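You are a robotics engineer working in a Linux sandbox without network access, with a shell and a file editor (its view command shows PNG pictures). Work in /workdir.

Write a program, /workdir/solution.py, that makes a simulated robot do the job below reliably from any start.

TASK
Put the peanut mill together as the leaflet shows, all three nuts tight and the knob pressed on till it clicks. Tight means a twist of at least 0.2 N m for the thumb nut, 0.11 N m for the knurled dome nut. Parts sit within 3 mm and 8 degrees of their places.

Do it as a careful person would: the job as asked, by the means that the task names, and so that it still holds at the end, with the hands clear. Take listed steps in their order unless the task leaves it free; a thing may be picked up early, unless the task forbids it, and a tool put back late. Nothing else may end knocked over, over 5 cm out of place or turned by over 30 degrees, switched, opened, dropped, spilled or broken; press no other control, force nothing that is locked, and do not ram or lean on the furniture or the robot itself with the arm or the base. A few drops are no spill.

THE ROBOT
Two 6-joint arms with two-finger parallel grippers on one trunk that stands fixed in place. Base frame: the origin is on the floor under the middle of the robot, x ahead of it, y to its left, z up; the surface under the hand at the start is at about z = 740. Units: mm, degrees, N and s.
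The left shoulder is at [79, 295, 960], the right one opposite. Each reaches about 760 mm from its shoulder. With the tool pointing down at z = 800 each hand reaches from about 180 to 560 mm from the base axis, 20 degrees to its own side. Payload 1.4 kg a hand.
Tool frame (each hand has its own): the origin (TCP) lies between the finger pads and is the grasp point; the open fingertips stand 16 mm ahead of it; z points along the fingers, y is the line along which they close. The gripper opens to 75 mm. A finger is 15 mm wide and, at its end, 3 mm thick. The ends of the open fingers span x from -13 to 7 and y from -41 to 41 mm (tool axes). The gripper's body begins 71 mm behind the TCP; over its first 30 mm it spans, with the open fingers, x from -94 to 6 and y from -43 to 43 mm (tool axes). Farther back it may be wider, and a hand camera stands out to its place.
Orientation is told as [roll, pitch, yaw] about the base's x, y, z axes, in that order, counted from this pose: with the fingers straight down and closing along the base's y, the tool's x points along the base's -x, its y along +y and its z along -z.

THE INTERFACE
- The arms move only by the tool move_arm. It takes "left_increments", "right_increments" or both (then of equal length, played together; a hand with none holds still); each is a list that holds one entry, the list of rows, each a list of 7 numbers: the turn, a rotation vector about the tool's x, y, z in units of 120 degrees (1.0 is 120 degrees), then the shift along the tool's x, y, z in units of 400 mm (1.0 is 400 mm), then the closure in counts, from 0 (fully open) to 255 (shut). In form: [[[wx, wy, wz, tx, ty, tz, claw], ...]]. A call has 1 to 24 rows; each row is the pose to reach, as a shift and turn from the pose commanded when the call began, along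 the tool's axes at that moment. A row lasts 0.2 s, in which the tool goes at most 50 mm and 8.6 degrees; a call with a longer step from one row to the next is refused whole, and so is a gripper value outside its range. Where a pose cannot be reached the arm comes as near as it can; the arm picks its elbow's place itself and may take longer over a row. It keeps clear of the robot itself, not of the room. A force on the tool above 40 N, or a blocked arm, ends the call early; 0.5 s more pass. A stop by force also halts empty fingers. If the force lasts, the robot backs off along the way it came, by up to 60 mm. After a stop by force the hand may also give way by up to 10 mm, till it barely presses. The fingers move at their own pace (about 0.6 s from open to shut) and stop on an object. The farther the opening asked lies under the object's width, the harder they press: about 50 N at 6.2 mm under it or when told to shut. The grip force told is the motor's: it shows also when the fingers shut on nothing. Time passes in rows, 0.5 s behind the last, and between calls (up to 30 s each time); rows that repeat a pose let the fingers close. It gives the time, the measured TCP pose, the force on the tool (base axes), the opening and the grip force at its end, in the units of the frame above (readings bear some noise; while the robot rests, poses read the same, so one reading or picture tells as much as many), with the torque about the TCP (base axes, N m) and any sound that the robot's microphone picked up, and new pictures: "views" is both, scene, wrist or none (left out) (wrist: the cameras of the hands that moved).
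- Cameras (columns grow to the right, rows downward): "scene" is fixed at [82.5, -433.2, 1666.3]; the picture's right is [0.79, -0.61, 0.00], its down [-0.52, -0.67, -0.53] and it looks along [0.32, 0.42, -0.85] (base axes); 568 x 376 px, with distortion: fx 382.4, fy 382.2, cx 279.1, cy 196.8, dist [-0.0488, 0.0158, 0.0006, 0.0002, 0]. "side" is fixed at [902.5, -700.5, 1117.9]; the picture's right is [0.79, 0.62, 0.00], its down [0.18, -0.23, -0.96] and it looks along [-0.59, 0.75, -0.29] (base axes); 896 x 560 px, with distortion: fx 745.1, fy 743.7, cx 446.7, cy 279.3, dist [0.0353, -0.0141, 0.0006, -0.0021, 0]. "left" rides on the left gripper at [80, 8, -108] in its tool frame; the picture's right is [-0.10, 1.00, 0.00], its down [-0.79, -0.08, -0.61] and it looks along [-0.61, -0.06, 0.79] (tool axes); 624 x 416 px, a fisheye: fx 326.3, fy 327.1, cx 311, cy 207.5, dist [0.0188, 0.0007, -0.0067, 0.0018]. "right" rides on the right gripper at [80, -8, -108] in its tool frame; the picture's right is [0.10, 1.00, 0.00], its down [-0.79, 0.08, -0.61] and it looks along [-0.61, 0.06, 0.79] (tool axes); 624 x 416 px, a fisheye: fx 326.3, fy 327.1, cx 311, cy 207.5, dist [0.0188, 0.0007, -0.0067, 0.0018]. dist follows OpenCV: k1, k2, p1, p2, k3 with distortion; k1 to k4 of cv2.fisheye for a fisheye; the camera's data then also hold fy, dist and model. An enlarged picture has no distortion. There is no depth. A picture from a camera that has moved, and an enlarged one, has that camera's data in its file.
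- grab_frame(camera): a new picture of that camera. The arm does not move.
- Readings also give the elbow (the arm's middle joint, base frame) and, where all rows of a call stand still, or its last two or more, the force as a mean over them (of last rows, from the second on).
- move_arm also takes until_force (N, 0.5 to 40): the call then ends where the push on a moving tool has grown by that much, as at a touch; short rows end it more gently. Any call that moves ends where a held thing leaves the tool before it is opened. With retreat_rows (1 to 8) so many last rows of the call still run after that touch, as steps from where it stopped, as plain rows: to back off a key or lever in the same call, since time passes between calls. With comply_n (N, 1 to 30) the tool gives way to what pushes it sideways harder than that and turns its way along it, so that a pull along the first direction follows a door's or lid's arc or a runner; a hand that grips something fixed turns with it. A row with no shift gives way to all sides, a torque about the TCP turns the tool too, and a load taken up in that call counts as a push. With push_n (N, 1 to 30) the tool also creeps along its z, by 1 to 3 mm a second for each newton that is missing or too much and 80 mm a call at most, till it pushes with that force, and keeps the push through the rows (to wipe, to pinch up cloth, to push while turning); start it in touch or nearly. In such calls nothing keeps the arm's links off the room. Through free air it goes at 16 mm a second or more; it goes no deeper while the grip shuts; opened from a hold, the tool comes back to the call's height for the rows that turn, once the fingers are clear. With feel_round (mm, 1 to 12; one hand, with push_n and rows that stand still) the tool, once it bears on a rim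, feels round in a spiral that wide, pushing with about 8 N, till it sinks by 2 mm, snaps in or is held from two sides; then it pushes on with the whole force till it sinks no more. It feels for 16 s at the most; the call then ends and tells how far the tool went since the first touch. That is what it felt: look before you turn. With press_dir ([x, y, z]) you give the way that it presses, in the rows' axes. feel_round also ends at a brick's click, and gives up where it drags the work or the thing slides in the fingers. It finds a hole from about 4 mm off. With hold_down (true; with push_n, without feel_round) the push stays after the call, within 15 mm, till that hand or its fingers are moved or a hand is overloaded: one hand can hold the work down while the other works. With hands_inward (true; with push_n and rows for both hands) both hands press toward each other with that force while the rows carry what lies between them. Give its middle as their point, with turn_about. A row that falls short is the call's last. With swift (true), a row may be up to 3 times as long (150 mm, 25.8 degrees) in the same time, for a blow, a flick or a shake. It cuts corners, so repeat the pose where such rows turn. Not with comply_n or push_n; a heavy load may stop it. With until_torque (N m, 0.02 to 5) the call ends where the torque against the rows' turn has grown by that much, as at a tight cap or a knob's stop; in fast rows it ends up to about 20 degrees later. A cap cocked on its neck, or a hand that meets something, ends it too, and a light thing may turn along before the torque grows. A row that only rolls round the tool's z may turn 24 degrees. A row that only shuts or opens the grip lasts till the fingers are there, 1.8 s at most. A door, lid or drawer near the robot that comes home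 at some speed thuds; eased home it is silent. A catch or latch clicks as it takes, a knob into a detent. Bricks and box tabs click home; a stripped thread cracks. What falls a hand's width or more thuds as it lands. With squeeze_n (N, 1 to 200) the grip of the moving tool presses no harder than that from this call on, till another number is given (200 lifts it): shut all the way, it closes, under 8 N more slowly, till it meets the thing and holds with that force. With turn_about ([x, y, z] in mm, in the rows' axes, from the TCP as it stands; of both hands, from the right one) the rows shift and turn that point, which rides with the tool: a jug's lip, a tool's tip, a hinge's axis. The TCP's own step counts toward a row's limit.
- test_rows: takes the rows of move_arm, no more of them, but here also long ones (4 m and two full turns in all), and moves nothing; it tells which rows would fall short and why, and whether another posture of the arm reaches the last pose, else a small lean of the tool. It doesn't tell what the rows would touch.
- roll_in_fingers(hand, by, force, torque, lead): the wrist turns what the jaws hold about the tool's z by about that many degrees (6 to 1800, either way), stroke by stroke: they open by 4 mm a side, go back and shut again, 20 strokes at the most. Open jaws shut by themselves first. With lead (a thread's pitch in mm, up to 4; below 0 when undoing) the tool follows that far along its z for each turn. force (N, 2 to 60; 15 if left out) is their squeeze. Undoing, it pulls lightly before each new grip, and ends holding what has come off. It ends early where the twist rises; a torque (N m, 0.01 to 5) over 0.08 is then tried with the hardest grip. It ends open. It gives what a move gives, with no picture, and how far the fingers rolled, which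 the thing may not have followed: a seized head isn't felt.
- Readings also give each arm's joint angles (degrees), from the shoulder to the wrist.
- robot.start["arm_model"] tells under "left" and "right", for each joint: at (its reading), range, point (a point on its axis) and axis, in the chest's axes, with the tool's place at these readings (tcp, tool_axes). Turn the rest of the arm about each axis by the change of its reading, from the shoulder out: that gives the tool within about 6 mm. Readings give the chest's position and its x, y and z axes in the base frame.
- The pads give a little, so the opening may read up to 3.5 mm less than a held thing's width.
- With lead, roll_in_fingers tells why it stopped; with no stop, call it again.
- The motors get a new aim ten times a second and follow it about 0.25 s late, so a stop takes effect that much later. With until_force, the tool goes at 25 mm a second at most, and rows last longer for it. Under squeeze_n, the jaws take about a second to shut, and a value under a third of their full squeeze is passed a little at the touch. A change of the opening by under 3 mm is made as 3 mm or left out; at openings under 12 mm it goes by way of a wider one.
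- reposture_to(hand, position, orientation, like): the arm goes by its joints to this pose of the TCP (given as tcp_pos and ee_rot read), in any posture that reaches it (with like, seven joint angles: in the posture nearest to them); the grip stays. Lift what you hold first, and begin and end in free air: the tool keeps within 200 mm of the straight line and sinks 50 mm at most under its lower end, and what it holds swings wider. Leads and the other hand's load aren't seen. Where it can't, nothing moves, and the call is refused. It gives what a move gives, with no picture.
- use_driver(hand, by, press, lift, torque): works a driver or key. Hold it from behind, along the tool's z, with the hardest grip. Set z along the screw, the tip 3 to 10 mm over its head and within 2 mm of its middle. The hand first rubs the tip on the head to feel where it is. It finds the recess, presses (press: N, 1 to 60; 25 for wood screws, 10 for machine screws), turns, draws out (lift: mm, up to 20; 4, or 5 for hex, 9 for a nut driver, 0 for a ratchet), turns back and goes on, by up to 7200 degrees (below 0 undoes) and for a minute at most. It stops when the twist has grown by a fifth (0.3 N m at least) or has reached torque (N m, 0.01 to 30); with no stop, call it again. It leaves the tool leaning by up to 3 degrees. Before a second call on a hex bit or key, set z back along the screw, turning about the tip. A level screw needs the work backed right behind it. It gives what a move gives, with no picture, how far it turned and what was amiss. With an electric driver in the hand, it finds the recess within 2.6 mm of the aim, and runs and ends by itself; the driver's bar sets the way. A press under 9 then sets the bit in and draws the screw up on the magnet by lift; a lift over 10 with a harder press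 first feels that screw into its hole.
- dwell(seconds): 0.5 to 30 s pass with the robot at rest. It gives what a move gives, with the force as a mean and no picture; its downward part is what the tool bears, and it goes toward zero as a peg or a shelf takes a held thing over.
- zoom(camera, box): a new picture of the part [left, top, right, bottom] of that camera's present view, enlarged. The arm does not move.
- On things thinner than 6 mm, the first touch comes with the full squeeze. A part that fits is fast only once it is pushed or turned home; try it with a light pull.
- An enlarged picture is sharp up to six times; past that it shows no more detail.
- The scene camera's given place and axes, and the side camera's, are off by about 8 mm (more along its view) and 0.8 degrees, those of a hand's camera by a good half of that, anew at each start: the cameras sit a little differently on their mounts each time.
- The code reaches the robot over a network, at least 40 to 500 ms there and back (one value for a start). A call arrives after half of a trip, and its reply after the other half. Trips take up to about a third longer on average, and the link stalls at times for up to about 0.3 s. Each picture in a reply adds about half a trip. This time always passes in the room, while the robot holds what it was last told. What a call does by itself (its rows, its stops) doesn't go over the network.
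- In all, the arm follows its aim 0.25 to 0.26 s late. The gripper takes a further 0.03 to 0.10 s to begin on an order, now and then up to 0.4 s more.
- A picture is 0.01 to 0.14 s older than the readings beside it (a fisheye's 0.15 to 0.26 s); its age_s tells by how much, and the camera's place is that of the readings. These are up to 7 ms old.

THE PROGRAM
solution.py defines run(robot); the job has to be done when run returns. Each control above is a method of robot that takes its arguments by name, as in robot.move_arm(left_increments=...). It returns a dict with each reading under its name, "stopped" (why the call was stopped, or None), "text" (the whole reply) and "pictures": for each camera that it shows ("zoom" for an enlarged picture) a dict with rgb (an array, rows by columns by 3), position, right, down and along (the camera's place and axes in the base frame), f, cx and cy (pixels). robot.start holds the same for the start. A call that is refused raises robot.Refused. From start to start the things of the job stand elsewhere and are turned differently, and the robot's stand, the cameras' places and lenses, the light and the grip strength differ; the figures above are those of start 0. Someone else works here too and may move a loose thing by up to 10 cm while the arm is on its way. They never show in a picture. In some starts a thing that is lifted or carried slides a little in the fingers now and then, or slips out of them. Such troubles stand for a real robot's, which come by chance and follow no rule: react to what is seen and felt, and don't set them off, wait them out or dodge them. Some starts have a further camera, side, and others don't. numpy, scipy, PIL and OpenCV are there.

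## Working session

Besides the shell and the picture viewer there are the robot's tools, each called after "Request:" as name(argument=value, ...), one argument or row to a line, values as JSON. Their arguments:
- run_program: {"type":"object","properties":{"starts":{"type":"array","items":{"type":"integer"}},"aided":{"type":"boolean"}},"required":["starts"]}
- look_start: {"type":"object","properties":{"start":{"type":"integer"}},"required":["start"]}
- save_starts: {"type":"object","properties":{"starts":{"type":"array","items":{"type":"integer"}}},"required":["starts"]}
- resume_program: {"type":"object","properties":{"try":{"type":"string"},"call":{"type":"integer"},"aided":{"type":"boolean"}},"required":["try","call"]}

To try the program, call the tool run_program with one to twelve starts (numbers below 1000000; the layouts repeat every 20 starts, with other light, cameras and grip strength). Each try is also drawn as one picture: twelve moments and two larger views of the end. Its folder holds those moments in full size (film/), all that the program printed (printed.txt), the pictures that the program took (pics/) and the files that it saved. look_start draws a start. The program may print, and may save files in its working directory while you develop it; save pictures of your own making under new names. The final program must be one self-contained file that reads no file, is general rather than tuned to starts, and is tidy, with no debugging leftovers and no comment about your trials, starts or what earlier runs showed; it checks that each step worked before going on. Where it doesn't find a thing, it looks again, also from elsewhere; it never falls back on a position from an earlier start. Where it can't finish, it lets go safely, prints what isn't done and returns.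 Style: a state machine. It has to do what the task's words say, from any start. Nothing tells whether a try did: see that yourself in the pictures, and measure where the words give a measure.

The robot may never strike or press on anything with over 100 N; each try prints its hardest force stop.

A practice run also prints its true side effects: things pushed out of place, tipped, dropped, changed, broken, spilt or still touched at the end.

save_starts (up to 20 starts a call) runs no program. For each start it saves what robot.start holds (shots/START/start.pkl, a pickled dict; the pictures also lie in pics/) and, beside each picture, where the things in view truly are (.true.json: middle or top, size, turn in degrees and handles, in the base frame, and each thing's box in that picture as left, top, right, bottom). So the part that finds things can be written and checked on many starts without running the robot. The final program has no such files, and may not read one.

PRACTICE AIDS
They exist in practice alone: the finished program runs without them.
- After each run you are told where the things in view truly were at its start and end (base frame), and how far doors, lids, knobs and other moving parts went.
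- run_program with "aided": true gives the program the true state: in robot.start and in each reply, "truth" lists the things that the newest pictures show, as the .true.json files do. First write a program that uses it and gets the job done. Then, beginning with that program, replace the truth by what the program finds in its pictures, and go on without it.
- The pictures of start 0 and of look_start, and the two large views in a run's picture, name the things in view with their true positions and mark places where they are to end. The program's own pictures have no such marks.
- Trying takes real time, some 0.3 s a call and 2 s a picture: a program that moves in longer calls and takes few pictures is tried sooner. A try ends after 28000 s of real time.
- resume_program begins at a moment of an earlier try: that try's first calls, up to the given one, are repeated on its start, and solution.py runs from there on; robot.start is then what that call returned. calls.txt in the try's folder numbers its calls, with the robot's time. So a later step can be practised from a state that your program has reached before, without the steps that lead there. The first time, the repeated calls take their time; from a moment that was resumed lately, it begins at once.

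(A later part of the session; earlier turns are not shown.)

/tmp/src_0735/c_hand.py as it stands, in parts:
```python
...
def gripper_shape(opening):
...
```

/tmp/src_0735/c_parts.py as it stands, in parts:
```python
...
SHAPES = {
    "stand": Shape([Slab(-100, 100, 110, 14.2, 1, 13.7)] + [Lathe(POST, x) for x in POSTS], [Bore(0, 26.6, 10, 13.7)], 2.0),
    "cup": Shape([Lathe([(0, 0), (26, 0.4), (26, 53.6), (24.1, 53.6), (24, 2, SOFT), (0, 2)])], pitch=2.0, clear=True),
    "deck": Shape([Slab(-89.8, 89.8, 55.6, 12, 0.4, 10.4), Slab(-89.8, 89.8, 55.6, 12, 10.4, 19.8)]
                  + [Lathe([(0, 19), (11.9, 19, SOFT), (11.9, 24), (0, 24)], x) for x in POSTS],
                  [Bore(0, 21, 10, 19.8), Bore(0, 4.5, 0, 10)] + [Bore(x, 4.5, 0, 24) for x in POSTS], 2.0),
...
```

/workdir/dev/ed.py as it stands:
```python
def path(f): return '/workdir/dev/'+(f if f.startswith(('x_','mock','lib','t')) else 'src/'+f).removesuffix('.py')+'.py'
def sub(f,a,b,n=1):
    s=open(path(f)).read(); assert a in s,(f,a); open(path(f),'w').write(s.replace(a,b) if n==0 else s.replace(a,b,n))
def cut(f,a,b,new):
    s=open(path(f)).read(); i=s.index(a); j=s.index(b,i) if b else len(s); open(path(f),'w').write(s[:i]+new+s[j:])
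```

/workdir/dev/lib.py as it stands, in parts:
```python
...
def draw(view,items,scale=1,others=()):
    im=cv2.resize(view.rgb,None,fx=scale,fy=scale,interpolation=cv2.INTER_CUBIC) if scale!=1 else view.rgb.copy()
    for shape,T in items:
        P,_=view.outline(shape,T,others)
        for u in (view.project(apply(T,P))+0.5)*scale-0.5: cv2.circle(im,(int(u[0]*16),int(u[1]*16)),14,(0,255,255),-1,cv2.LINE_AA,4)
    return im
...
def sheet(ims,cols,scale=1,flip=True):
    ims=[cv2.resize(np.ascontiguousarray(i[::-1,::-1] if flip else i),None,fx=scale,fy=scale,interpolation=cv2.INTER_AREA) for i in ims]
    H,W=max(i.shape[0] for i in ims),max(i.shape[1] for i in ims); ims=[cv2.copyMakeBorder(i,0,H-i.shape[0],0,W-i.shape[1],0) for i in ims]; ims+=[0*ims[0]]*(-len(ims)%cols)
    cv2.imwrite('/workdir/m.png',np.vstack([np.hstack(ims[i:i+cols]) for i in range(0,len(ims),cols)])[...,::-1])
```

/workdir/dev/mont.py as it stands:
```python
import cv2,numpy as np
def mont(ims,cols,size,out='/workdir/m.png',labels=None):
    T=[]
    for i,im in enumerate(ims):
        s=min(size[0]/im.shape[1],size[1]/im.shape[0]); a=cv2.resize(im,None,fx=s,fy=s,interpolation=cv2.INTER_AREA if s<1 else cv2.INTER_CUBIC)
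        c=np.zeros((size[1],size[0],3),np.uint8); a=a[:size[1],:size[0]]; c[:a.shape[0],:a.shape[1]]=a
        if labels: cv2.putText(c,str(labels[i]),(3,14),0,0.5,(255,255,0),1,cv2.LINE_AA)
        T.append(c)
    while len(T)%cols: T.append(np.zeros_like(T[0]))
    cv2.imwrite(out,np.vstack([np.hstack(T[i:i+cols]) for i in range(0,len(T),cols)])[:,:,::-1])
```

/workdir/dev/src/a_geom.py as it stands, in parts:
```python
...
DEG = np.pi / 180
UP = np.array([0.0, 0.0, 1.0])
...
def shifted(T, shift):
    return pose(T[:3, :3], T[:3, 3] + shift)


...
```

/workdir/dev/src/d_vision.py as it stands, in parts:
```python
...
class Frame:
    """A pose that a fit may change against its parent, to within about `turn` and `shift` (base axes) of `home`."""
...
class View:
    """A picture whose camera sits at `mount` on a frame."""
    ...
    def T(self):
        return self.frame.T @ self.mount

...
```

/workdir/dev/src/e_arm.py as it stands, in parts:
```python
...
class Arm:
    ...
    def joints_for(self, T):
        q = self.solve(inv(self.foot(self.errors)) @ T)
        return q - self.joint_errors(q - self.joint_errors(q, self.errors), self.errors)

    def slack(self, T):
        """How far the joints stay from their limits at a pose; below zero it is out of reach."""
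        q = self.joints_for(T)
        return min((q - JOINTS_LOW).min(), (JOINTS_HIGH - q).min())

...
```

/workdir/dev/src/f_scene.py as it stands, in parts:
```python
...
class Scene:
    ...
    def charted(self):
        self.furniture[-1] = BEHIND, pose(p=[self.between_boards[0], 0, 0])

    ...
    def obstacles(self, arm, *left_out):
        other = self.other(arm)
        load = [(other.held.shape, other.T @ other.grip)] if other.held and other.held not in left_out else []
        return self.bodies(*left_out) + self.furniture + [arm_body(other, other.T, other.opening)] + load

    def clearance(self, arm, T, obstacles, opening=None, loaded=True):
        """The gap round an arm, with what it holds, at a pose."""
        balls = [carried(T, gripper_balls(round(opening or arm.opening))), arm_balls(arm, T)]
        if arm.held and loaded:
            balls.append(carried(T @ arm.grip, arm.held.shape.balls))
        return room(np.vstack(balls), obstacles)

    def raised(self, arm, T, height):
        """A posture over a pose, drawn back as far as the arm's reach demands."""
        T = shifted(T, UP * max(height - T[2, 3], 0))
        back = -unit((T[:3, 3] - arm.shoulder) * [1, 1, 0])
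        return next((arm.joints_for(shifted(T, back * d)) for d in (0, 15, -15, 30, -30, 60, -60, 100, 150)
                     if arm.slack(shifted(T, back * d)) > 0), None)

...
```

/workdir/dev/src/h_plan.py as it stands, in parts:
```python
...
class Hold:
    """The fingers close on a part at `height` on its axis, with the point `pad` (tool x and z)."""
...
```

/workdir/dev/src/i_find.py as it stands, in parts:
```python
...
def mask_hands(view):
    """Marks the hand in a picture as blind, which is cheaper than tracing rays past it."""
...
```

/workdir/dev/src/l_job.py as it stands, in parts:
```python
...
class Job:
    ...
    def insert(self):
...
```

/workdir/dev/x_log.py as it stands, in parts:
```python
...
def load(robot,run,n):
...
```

```bash
cd /workdir/runs; for n in 40 42 49 50 52 53 59; do echo "== $n"; grep -E "measure|stand " 022_start$n/notes.log | sed -E 's/^# [0-9]+ (measure )?//; s/ z \[.*//; s/\. +/ /g; s/\.\]/]/g' | awk '{printf "%s; ", $0} END {print ""}' ; done | cut -c1-2300; for n in 43 47 48; do cat 022_start$n/calls.log | grep -v '^#' | cut -c1-150|head -1; done; grep -E "sighting|TROU" 022_start54/notes.log
```

```text
== 40
seal 0.99 [363 391 760] lean 0 yaw -30 | [375, 387, 760] yaw -90 tilt 0; nut 0.96 [418 328 757] lean 1 yaw -108 | [431, 325, 756] yaw -33 tilt 0; deck 0.61 [552 329 760] lean 9 yaw 91 | [560, 325, 761] yaw -90 tilt 0; deck 0.61 [553 330 759] lean 9 yaw 91 | [560, 325, 761] yaw -90 tilt 0; deck 0.61 [553 330 759] lean 8 yaw 90 | [560, 325, 761] yaw -90 tilt 0; shaft 0.94 [469 323 808] lean 0 yaw 0 | [480, 320, 809] yaw -90 tilt 0; ring 0.97 [461 256 760] lean 0 yaw 4 | [475, 253, 759] yaw -90 tilt 0; cup 0.94 [391 488 768] lean 1 yaw -0 | [404, 483, 767] yaw -3 tilt 0; auger 0.66 [685 84 758] lean 25 yaw -8 | [338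, 299, 764] yaw -79 tilt 0; hopper 0.94 [ 547 -314 774] lean 0 yaw 66 | [557, -314, 774] yaw 66 tilt 0; spacer 0.99 [ 321 -260 760] lean 0 yaw 0 | [331, -261, 760] yaw -88 tilt 0; lid 0.9 [ 428 -217 760] lean 0 yaw 0 | [439, -218, 761] yaw -88 tilt 0; knob 0.98 [ 398 -290 766] lean 1 yaw 0 | [408, -290, 768] yaw -97 tilt 0; nut 0.94 [ 323 -162 753] lean 48 yaw -179 | [334, -163, 752] yaw 99 tilt 48; crank 0.66 [ 373 -400 748] lean 85 yaw -1 | [384, -399, 752] yaw -2 tilt 76; dome 0.98 [ 423 -338 757] lean 0 yaw -0 | [432, -338, 758] yaw 89 tilt 0; stand 0.94 [428.47  -2.19] lean 0 yaw 48 | [440, -6, 798] yaw 48 tilt 0; deck 0.82 [548 329 761] lean 0 yaw 90 | [560, 325, 761] yaw -90 tilt 0; stand 0.95 [430.31  -5.05] lean 0 yaw 48 | [441, -6, 798] yaw 48 tilt 0; stand 0.93 [390.57   6 ] lean 0 yaw 73 | [402, 5, 798] yaw 73 tilt 0; stand 0.96 [390.74   7.35] lean 0 yaw 74 | [402, 5, 798] yaw 73 tilt 0; stand 0.78 [387.42  -3.35] lean 0 yaw 74 | [402, 4, 798] yaw 74 tilt 0; stand 0.78 [388.03  -2.62] lean 0 yaw 74 | [402, 4, 798] yaw 74 tilt 0; stand 0.71 [389.52  -4.67] lean 0 yaw 74 | [402, 4, 798] yaw 74 tilt 0; stand 0.72 [389.19  -5.44] lean 0 yaw 74 | [402, 4, 798] yaw 74 tilt 0; stand 0.79 [387.82  -4.45] lean 0 yaw 74 | [402, 4, 798] yaw 74 tilt 0; TROUBLE the stand cannot be brought within reach; 
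== 42
seal 0.99 [516 336 760] lean 0 yaw -4 | [525, 337, 760] yaw -90 tilt 0; nut 0.97 [565 254 757] lean 1 yaw -110 | [575, 257, 756] yaw -176 tilt 0; deck 0.46 [873 158 776] lean 94 yaw 175 | [726, 266, 761] yaw 108 tilt 0; deck 0.9 [716 264 758] lean 180 yaw 108 | [726, 266, 761] yaw 108 tilt 0; shaft 0.44 [607 342 768] lean 87 yaw -85 | [630, 270, 809] yaw -90 tilt 0; shaft 0.35 [540 220 753] lean 91 yaw -88 | [630, 270, 809] yaw -90 tilt 0; shaft 0.57 [529 47 749] lean 86 yaw -9 | [630, 270, 809] yaw -90 tilt 0; ring 1.0 [450 266 755] lean 19 yaw -117 | [459, 268, 756] yaw 149 tilt 20; cup 0.94 [516 449 767] lean 0 yaw 0 | [526, 450, 767] yaw 56 tilt 0; auger 0.53 [534 120 774] lean 33 yaw 124 | [568, 133, 750] yaw 5 tilt 90; auger 0.57 [812 110 752] lean 18 yaw 2 | [568, 133, 750] yaw 5 tilt 90; auger 0.64 [832 68 748] lean 20 yaw -89 | [568, 133, 750] yaw 5 tilt 90; hopper 0.93 [ 741 -394 776] lean 0 yaw 125 | [749, -388, 774] yaw -55 tilt 0; spacer 0.99 [ 496 -307 761] lean 0 yaw 0 | [505, -305, 760] yaw -90 tilt 0; lid 0.9 [ 590 -241 760] lean 0 yaw 0 | [601, -238, 761] yaw -26 tilt 0; knob 0.97 [ 546 -382 766] lean 0 yaw 0 | [555, -379, 768] yaw 77 tilt 0; nut 0.97 [ 484 -243 758] lean 0 yaw -108 | [494, -241, 756] yaw -45 tilt 0; crank 0.93 [ 499 -455 758] lean 10 yaw -125 | [508, -453, 758] yaw -125 tilt 9; dome 0.73 [ 610 -451 750] lean 59 yaw -107 | [619, -448, 753] yaw 10 tilt 28; stand 0.95 [576.53 -15.92] lean 0 yaw 84 | [587, -16, 798] yaw -97 tilt 0; shaft 0.36 [557 224 755] lean 94 yaw -85 | [630, 270, 809] yaw -90 tilt 0; shaft 0.48 [581 64 817] lean 4 yaw -0 | [630, 270, 809] yaw -90 tilt 0; 
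== 49
seal 0.99 [473 340 757] lean 0 yaw 0 | [475, 337, 760] yaw -90 tilt 0; nut 0.98 [522 189 754] lean 0 yaw -0 | [523, 187, 756] yaw -179 tilt 0; deck 0.66 [603 196 739] lean 167 yaw -0 | [660, 275, 761] yaw -90 tilt 0; shaft 0.51 [563 229 748] lean 87 yaw -88 | [580, 270, 809] yaw -90 tilt 0; shaft 0.6 [547 293 825] lean 8 yaw 0 | [580, 270, 809] yaw -90 tilt 0; shaft 0.65 [667 539 805] lean 13 yaw 1 | [580, 270, 809] yaw -90 tilt 0; ring 0.99 [476 243 758] lean 1 yaw -0 | [478, 241, 759] yaw 140 tilt 0; cup 0.63 [446 244 759] lean 95 yaw 98 | [572, 402, 772] yaw 44 tilt 15; cup 0.65 [652 340 763] lean 84 yaw -174 | [572, 402, 772] yaw 44 tilt 15; cup 0.9 [570 406 770] lean 14 yaw -165 | [572, 402, 772] yaw 44 tilt 15; auger 0.94 [421 226 763] lean 1 yaw -178 | [424, 225, 764] yaw -92 tilt 0; hopper 0.93 [ 691 -349 773] lean 0 yaw 129 | [690, -350, 774] yaw -51 tilt 0; spacer 0.99 [ 458 -303 759] lean 0 yaw -80 | [455, -305, 760] yaw -90 tilt 0; lid 0.93 [ 567 -263 759] lean 0 yaw -0 | [565, -265, 761] yaw -90 tilt 0; knob 0.98 [ 578 -338 764] lean 0 yaw -0 | [575, -340, 768] yaw -90 tilt 0; nut 0.95 [ 562 -202 749] lean 17 yaw 180 | [560, -205, 750] yaw -87 tilt 17; crank 0.94 [ 483 -373 758] lean 1 yaw 173 | [479, -374, 760] yaw 173 tilt 0; dome 0.99 [ 519 -494 747] lean 0 yaw 0 | [517, -494, 749] yaw -101 tilt 0; stand 0.82 [516.7  -53.94] lean 0 yaw 36 | [513, -54, 798] yaw 35 tilt 0; stand 0.95 [445.09  -7.34] lean 0 yaw 86 | [445, -8, 798] yaw 86 tilt 0; 
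== 50
seal 0.99 [478 334 760] lean 1 yaw 0 | [475, 337, 760] yaw -90 tilt 0; nut 0.95 [515 229 757] lean 1 yaw -72 | [513, 234, 756] yaw 89 tilt 0; deck 0.57 [668 270 756] lean 8 yaw 92 | [660, 275, 761] yaw -90 tilt 0; deck 0.41 [539 338 753] lean 168 yaw 6 | [660, 275, 761] yaw -90 tilt 0; deck 0.63 [664 269 761] lean 11 yaw 90 | [660, 275, 761] yaw -90 tilt 0; shaft 0.48 [604 160 753] lean 99 yaw 91 | [580, 270, 809] yaw -90 tilt 0; shaft 0.54 [564 342 760] lean 85 yaw -85 | [580, 270, 809] yaw -90 tilt 0; shaft 0.49 [628 160 752] lean 98 yaw 91 | [580, 270, 809] yaw -90 tilt 0; ring 0.97 [576 198 758] lean 1 yaw 0 | [575, 203, 759] yaw -90 tilt 0; cup 0.93 [589 409 770] lean 11 yaw -138 | [585, 411, 771] yaw -85 tilt 12; auger 0.87 [395 245 752] lean 92 yaw -45 | [392, 249, 750] yaw 96 tilt 90; hopper 0.96 [ 653 -432 774] lean 0 yaw 70 | [659, -425, 774] yaw -109 tilt 0; spacer 0.99 [ 452 -295 758] lean 0 yaw -80 | [455, -290, 760] yaw -105 tilt 0; lid 0.91 [ 538 -295 759] lean 0 yaw -0 | [542, -290, 761] yaw -11 tilt 0; knob 0.99 [ 528 -365 764] lean 0 yaw -138 | [533, -359, 768] yaw 33 tilt 0; nut 0.96 [ 424 -359 756] lean 1 yaw -108 | [429, -355, 756] yaw -44 tilt 0; crank 0.48 [ 570 -433 748] lean 177 yaw -20 | [496, -443, 753] yaw 162 tilt 66; crank 0.48 [ 506 -411 757] lean 8 yaw 164 | [496, -443, 753] yaw 162 tilt 66; dome 0.99 [ 541 -420 755] lean 0 yaw -0 | [545, -414, 758] yaw -105 tilt 0; stand 0.91 [529.8   12.04] lean 0 yaw 121 | [530, 18, 798] yaw -59 tilt 0; deck 0.77 [665 270 757] lean 170 yaw 89 | [660, 275, 761] yaw -90 tilt 0; shaft 0.58 [366 662 746] lean 94 yaw -1 | [580, 270, 809] yaw -90 tilt 0; shaft 0.48 [368 567 794] lean 6 yaw 0 | [580, 270, 809] yaw -90 tilt 0; shaft 0.5 [572 351 749] lean 86 yaw -86 | [580, 270, 809] yaw -90 tilt 0; crank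 0.47 [ 329 -146 767] lean 89 yaw 89 | [496, -443, 753] yaw 162 tilt 66; crank 0.61 [ 339 -356 748] lean 32 yaw 91 | [496, -443, 753] yaw 162 tilt 66; crank 0.46 [ 378 -258 765] lean 70 yaw 84 | [496, -443, 753] yaw 162 tilt 66; 
== 52
seal 0.99 [468 338 760] lean 0 yaw 0 | [475, 337, 760] yaw -90 tilt 0; nut 0.97 [426 206 757] lean 0 yaw 0 | [433, 206, 756] yaw -178 tilt 0; deck 0.52 [466 476 765] lean 179 yaw 91 | [705, 300, 760] yaw 73 tilt 9; deck 0.5 [697 298 753] lean 170 yaw 78 | [705, 300, 760] yaw 73 tilt 9; deck 0.49 [701 297 751] lean 166 yaw 76 | [705, 300, 760] yaw 73 tilt 9; shaft 0.4 [474 243 821] lean 8 yaw 0 | [580, 270, 809] yaw -90 tilt 0; shaft 0.64 [704 435 825] lean 11 yaw -0 | [580, 270, 809] yaw -90 tilt 0; shaft 0.42 [595 350 761] lean 92 yaw -89 | [580, 270, 809] yaw -90 tilt 0; ring 0.98 [494 203 761] lean 0 yaw 93 | [503, 203, 759] yaw 19 tilt 0; cup 0.48 [438 338 770] lean 85 yaw -87 | [520, 431, 767] yaw 120 tilt 0; cup 0.93 [514 433 767] lean 1 yaw -0 | [520, 431, 767] yaw 120 tilt 0; auger 0.94 [564 226 765] lean 1 yaw 91 | [572, 225, 764] yaw 142 tilt 0; hopper 0.91 [ 676 -365 776] lean 6 yaw 29 | [681, -360, 774] yaw -151 tilt 6; spacer 0.99 [ 428 -308 765] lean 1 yaw 0 | [431, -305, 760] yaw -90 tilt 0; lid 0.91 [ 544 -236 764] lean 0 yaw -1 | [550, -234, 761] yaw -99 tilt 0; knob 0.98 [ 484 -362 770] lean 0 yaw 0 | [487, -357, 768] yaw 87 tilt 0; nut 0.95 [ 408 -207 758] lean 48 yaw 180 | [413, -207, 752] yaw -179 tilt 47; crank 0.92 [ 448 -424 771] lean 14 yaw 28 | [453, -417, 765] yaw 27 tilt 14; dome 0.99 [ 642 -498 749] lean 0 yaw 0 | [649, -491, 749] yaw 81 tilt 0; stand 0.94 [610.8   29.19] lean 0 yaw 85 | [618, 27, 798] yaw 84 tilt 0; 
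== 53
seal 0.99 [359 391 759] lean 0 yaw -0 | [371, 389, 760] yaw -89 tilt 0; nut 0.96 [295 296 750] lean 42 yaw -78 | [308, 295, 751] yaw 20 tilt 42; deck 0.74 [551 279 760] lean 168 yaw 79 | [564, 280, 761] yaw -101 tilt 0; shaft 0.93 [465 326 808] lean 0 yaw -1 | [477, 324, 809] yaw -89 tilt 0; ring 0.97 [375 318 760] lean 0 yaw 93 | [389, 317, 759] yaw -111 tilt 0; cup 0.94 [382 500 768] lean 1 yaw -0 | [395, 497, 767] yaw 24 tilt 0; auger 0.83 [342 190 751] lean 89 yaw -180 | [357, 189, 750] yaw 1 tilt 90; hopper 0.97 [ 543 -278 773] lean 1 yaw 90 | [557, -275, 774] yaw -90 tilt 0; spacer 0.99 [ 342 -257 760] lean 1 yaw -80 | [355, -255, 760] yaw -90 tilt 0; lid 0.92 [ 437 -168 759] lean 0 yaw -0 | [451, -167, 761] yaw 176 tilt 0; knob 0.97 [ 434 -317 764] lean 0 yaw 0 | [447, -314, 768] yaw 123 tilt 0; nut 0.98 [ 313 -207 757] lean 1 yaw -0 | [327, -205, 756] yaw 87 tilt 0; crank 0.97 [ 513 -417 750] lean 1 yaw 28 | [528, -413, 751] yaw 28 tilt 0; dome 0.99 [ 415 -428 750] lean 179 yaw 2 | [429, -424, 749] yaw -77 tilt 180; stand 0.94 [447.33  16.25] lean 0 yaw 159 | [462, 18, 798] yaw -20 tilt 0; stand 0.94 [389.17 -20.76] lean 0 yaw 115 | [402, -20, 798] yaw -65 tilt 0; stand 0.93 [401.06  -7.03] lean 0 yaw 104 | [415, -6, 798] yaw -76 tilt 0; 
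== 59
seal 0.99 [418 338 761] lean 0 yaw -150 | [421, 337, 760] yaw -91 tilt 0; nut 0.96 [438 217 758] lean 0 yaw 0 | [442, 217, 756] yaw -64 tilt 0; deck 0.43 [576 474 756] lean 173 yaw 99 | [613, 247, 761] yaw -76 tilt 0; deck 0.69 [613 247 755] lean 171 yaw 104 | [613, 247, 761] yaw -76 tilt 0; shaft 0.46 [497 221 753] lean 91 yaw 93 | [525, 268, 809] yaw -91 tilt 0; shaft 0.43 [501 223 751] lean 89 yaw 91 | [525, 268, 809] yaw -91 tilt 0; shaft 0.64 [667 480 818] lean 13 yaw 1 | [525, 268, 809] yaw -91 tilt 0; ring 0.97 [495 182 760] lean 0 yaw 0 | [500, 184, 759] yaw -112 tilt 0; cup 0.92 [484 450 767] lean 1 yaw -0 | [487, 447, 767] yaw 133 tilt 0; auger 0.92 [342 256 754] lean 90 yaw 99 | [347, 256, 750] yaw 92 tilt 90; hopper 0.89 [ 649 -366 774] lean 12 yaw 69 | [656, -358, 774] yaw -111 tilt 11; spacer 0.99 [ 400 -309 760] lean 0 yaw 0 | [405, -305, 760] yaw -90 tilt 0; lid 0.91 [ 452 -215 760] lean 21 yaw -180 | [458, -211, 760] yaw -90 tilt 21; knob 0.98 [ 552 -384 766] lean 0 yaw -139 | [558, -378, 768] yaw -117 tilt 0; nut 0.96 [ 371 -209 751] lean 40 yaw -171 | [377, -206, 751] yaw 70 tilt 39; crank 0.65 [ 466 -426 749] lean 179 yaw 1 | [404, -419, 760] yaw 180 tilt 0; crank 0.9 [ 400 -425 761] lean 1 yaw 180 | [404, -419, 760] yaw 180 tilt 0; dome 0.99 [ 533 -485 750] lean 0 yaw -0 | [539, -479, 749] yaw -41 tilt 0; stand 0.93 [542.35 -52.34] lean 0 yaw 161 | [549, -51, 798] yaw -19 tilt 0; shaft 0.58 [283 289 750] lean 97 yaw 174 | [525, 268, 809] yaw -91 tilt 0; shaft 0.39 [496 236 797] lean 10 yaw 0 | [525, 268, 809] yaw -91 tilt 0; shaft 0.37 [311 564 764] lean 91 yaw -0 | [525, 268, 809] yaw -91 tilt 0; 
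1 1.6 l park>travel>sweep 5 [342.8, 372.6, 979.2] [0.2, -19.9, 0.1] F [1.1, 1.7, 0.5] M [0.03, 0.0, 0.01] 75.0 0.0  
1 1.7 l park>travel>sweep 5 [341.6, 371.6, 978.9] [0.0, -20.1, 0.1] F [3.3, 0.6, 3.4] M [0.03, 0.04, 0.01] 75.0 0.0  
1 3.0 l park>travel>sweep 12 [343.5, 370.4, 978.4] [0.1, -20.2, -0.2] F [1.1, -0.8, 0.0] M [-0.02, 0.01, 0.07] 75.0 0.0  
# 15 sighting 0.94 [ 465.45 -211.93  734.29]
# 18 sighting 0.94 [ 478.74 -210.01  739.49]
# 21 sighting 0.93 [ 482.68 -210.73  739.57]
# 24 sighting 0.93 [ 480.4  -208.6   740.82]
# 27 sighting 0.92 [ 479.98 -208.82  741.14]
# 27 TROUBLE the left camera finds no place to look from
# 41 sighting 0.48 [ 757.95 -256.21  733.02]
# 44 sighting 0.41 [ 757.45 -211.28  748.95]
# 47 sighting 0.47 [ 756.99 -221.99  741.52]
# 50 sighting 0.47 [ 741.44 -280.48  750.1 ]
# 53 sighting 0.36 [ 745.95 -265.01  745.57]
# 53 TROUBLE the right camera finds no place to look from
```

```bash
cd /workdir/runs; grep -A26 "stand 0.93 \[390" 022_start40/calls.log | cut -c1-170; head -c 900 022_start43/calls.txt; ls 022_start43 022_start43/pics
```

```text
# 262 stand 0.93 [390.57   6.  ] lean 0 yaw 73 | [402, 5, 798] yaw 73 tilt 0 z [740, 856]
263 425.0 l park>travel>sweep 9 [355.3, 371.0, 982.4] [-0.6, -23.3, -0.5] F [-0.7, -0.1, 0.3] M [0.01, -0.01, 0.01] 74.6 0.1  
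264 426.4 r position_stand>drag_post>jaws 2 squeeze_n=200 [350.5, -374.2, 982.2] [-0.8, -22.9, 1.6] F [0.4, 0.7, -0.5] M [0.01, -0.03, 0.02] 42.0 0.3  
265 430.1 r drag_post>travel>sweep 15 [337.3, -56.4, 845.4] [3.1, -37.0, -0.8] F [0.1, -0.3, 0.3] M [-0.04, 0.0, 0.02] 42.0 0.1  
266 432.1 r drag_post>settle>line 7 [370.6, -58.3, 795.7] [2.7, -37.0, -0.7] F [-2.1, -0.8, 0.4] M [0.0, 0.04, -0.04] 42.0 0.1  
267 433.3 r drag_post>grip_on>jaws 2 squeeze_n=200.0 [370.7, -58.9, 795.5] [2.5, -37.0, -0.6] F [-1.8, -1.0, 1.4] M [-0.16, -0.03, -0.17] 16.7 50.1  
# 267 grip stand's post 16.7
268 435.9 r position_stand>drag_post>follow 9 [375.2, -63.6, 794.2] [3.0, -31.1, 6.9] F [-12.8, 4.4, 12.6] M [-0.75, 0.1, 0.12] 16.9 50.2  
269 437.9 r position_stand>drag_post>line 7 [377.2, -65.5, 793.6] [4.4, -28.4, 8.4] F [-17.9, 5.5, 14.3] M [-0.93, -0.45, 0.24] 17.4 50.0  
270 439.9 r position_stand>drag_post>line 7 [381.3, -67.3, 795.4] [5.9, -25.3, 8.6] F [-18.2, 7.1, 17.2] M [-1.08, -0.23, 0.2] 17.6 50.0  
271 443.1 r drag_post>release>relax 13 [375.8, -62.0, 795.1] [5.1, -25.2, 11.3] F [-2.3, 3.0, -0.1] M [-0.79, -0.39, 0.17] 17.4 50.3  
272 444.4 r drag_post>release>jaws 2 squeeze_n=200 [380.0, -67.4, 795.3] [5.5, -25.1, 9.2] F [-0.6, 0.4, 0.2] M [-0.02, -0.02, 0.04] 42.5 0.0  
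273 446.6 r drag_post>release>line 8 [361.7, -73.6, 840.2] [5.9, -25.1, 8.9] F [0.8, 0.2, -1.6] M [0.04, -0.04, 0.01] 42.5 0.0  
274 448.8 r look_from>travel>sweep 8 [278.4, -143.8, 979.6] [-1.6, -36.4, 53.7] F [4.1, 0.2, 2.4] M [0.01, 0.0, 0.06] 42.5 0.0  
275 450.0 r glance>look_from>jaws 2 squeeze_n=200 [278.6, -144.2, 980.0] [-1.8, -36.5, 53.9] F [-0.4, 0.4, 0.7] M [0.01, -0.02, -0.01] 75.0 0.0  
276 451.1 r position_stand>locate_stand>glance seconds=0.5 [278.6, -144.2, 980.0] [-1.8, -36.5, 53.9] F [0.1, 0.0, 0.9] M [0.02, 0.0, 0.04] 75.0 0.0  
278 453.5 r look_from>travel>sweep 5 [327.7, -147.9, 1000.0] [-2.8, -28.8, 68.1] F [-4.2, -0.5, -3.8] M [0.02, -0.02, -0.01] 75.0 0.0  
279 454.6 r position_stand>locate_stand>glance seconds=0.5 [327.8, -148.1, 1000.1] [-2.7, -28.8, 68.0] F [-1.7, 0.3, -0.7] M [0.02, -0.04, -0.01] 75.0 0.0  
281 458.4 r look_from>travel>sweep 13 [193.4, -70.6, 954.1] [2.9, -41.6, 22.1] F [1.3, 0.0, -0.1] M [0.01, 0.0, 0.03] 75.0 0.0  
282 459.5 r position_stand>locate_stand>glance seconds=0.5 [193.5, -70.7, 954.1] [2.9, -41.6, 22.1] F [0.8, 0.2, 0.2] M [-0.02, 0.03, -0.02] 75.0 0.1  
284 464.8 r look_from>travel>sweep 21 [335.2, -216.9, 942.9] [-5.1, -43.9, 78.3] F [0.4, 0.2, 1.0] M [0.0, 0.02, 0.02] 75.0 0.0  
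285 465.9 r position_stand>locate_stand>glance seconds=0.5 [335.2, -216.9, 942.9] [-5.1, -43.9, 78.3] F [-1.0, 0.1, 1.3] M [-0.02, 0.04, 0.0] 75.0 0.0  
287 469.9 r look_from>travel>sweep 14 [259.3, -68.1, 1009.4] [1.8, -25.9, 30.6] F [0.2, -1.9, -1.1] M [0.01, -0.01, 0.0] 75.0 0.0  
288 471.0 r position_stand>locate_stand>glance seconds=0.5 [259.3, -67.4, 1009.9] [1.4, -26.1, 30.3] F [-0.4, 0.1, 0.6] M [0.02, 0.02, 0.04] 75.0 0.0  
# 289 stand 0.96 [390.74   7.35] lean 0 yaw 74 | [402, 5, 798] yaw 73 tilt 0 z [740, 856]
290 474.5 r park>travel>sweep 11 [350.1, -374.2, 982.7] [-1.2, -23.2, 1.5] F [1.1, 0.5, 0.8] M [-0.03, -0.02, -0.08] 75.0 0.2  
291 475.9 r position_stand>drag_post>jaws 2 squeeze_n=200 [349.2, -374.1, 982.3] [-1.1, -22.9, 1.5] F [0.1, 0.9, -0.9] M [0.0, 0.0, -0.04] 42.0 0.0  
1 1.6 s move_arm
2 2.4 s move_arm
022_start43:
calls.log
calls.txt
film
film.png
notes.log
pics
printed.txt
solution.py
state_0.pkl
state_1.pkl

022_start43/pics:
000_left.json
000_left.png
000_right.json
000_right.png
000_scene.json
000_scene.png
000_side.json
000_side.png
```

```bash
cd /workdir/dev; cat >> lib.py <<'E'
def unpack(d):
    p=dict(d['pic']); p['rgb']=cv2.imdecode(p['rgb'],1); v=View(p,Frame(d['T']),d['mount']); v.hands=[(gripper_shape(o),v.frame if i==0 else Frame(T)) for i,(o,T) in enumerate(d['hands'])]
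    return mask_hands(v) if d['masked'] else v
def load_dump(f):
    D=pickle.load(open(f,'rb')); D['views']=[unpack(d) for d in D['views']]; return D
class Rb:
    def __init__(s,n=0): s.start=pickle.load(open(f'/workdir/shots/{n%20}/start.pkl','rb'))
def load_state(f):
    S=pickle.load(open(f,'rb')); sc=Scene(Rb())
    for name,d in S['things'].items(): vars(sc.things[name]).update(d)
    for a,d in zip(sc.arms,S['arms']): vars(a).update(d); a.held=a.held and sc.things[a.held]; a.hold=a.hold and Hold(**a.hold)
    if S['job'][1]: sc.charted()
    sc.truth=S['truth']; return sc
cv2.setNumThreads(1)
E
cat > t22.py <<'E'
from lib import *
for n in (43,47):
    sc=load_state(f'/workdir/runs/022_start{n}/state_1.pkl'); a=sc.arms[1]; print(a.T[:3,3],a.q/DEG,a.slack(a.T)/DEG,[round(sc.clearance(a,a.T,[o])) for o in sc.obstacles(a)],sc.raised(a,a.T,0))
E
python3 t22.py
```

```text
[ 308.76 -243.98 1019.27] [10.58  6.48 88.86 84.7  -0.31 10.68] -0.6959492004860804 [40, 40, 40, 40] None
[ 273.41 -188.48 1017.16] [23.3   3.18 92.96 84.62 -0.   23.5 ] -0.620846817167865 [40, 40, 40, 40] None
```

```bash
cd /workdir/dev; python3 - <<'E'
import sys; sys.path.insert(0,'/workdir/dev')
from ed import *
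sub('f_scene','''        T = shifted(T, UP * max(height - T[2, 3], 0))
''','''        if height <= T[2, 3]:
            return arm.joints_for(T)
        T = shifted(T, UP * (height - T[2, 3]))
''')
E
cat > t22.py <<'E'
from lib import *
ims=[]
for n,k,i in (40,'deck',0),(42,'deck',1),(53,'deck',0),(42,'dome',0),(40,'crank',0),(50,'crank',1):
    D=load_dump(sorted(glob.glob(f'/workdir/runs/022_start{n}/*measure_{k}.pkl'))[i])
    ims+=[draw(v,[(SHAPES[k],D['result'][1])]) for v in D['views']]
sheet(ims,4,0.62)
E
python3 t22.py
```

```text
(no output)
```

View /workdir/m.png

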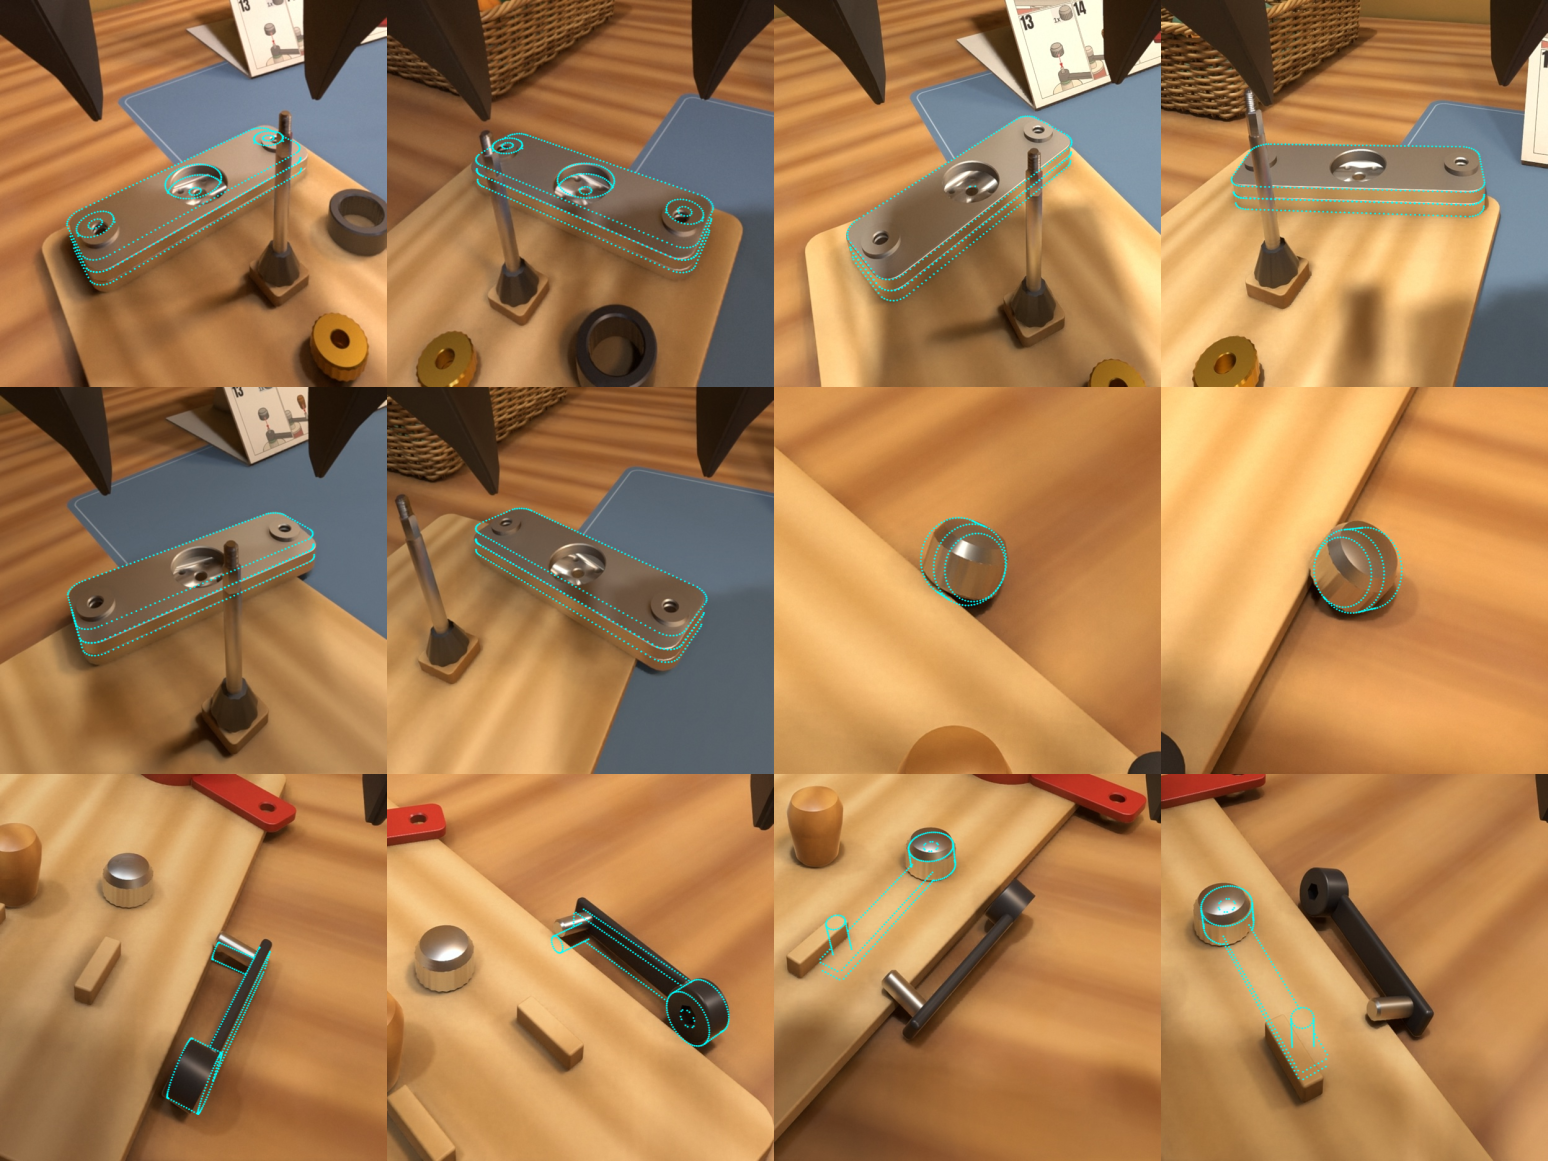

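```bash
cd /workdir; ls dev dev/src; wc -l dev/src/*.py
```

```text
dev:
__pycache__
build.py
cal
dims.py
ed.py
exp.py
kin.py
lay.py
lib.py
mock.py
mont.py
show.py
src
t1.py
t10.py
t11.py
t12.py
t13.py
t14.py
t15.py
t16.py
t17.py
t18.py
t19.py
t2.py
t20.py
t21.py
t22.py
t3.py
t4.py
t5.py
t6.py
t7.py
t8.py
t9.py
x_common.py
x_data.py
x_log.py
x_phys.py
x_res.py
x_res2.py
x_seq.py
x_stop.py

dev/src:
a_geom.py
b_shapes.py
c_hand.py
c_parts.py
d_vision.py
e_arm.py
f_scene.py
g_look.py
h_plan.py
i_find.py
j_work.py
k_fasten.py
l_job.py
   119 dev/src/a_geom.py
   223 dev/src/b_shapes.py
    46 dev/src/c_hand.py
    32 dev/src/c_parts.py
   234 dev/src/d_vision.py
   192 dev/src/e_arm.py
   169 dev/src/f_scene.py
   145 dev/src/g_look.py
   265 dev/src/h_plan.py
   234 dev/src/i_find.py
   296 dev/src/j_work.py
   223 dev/src/k_fasten.py
   185 dev/src/l_job.py
  2363 total
```

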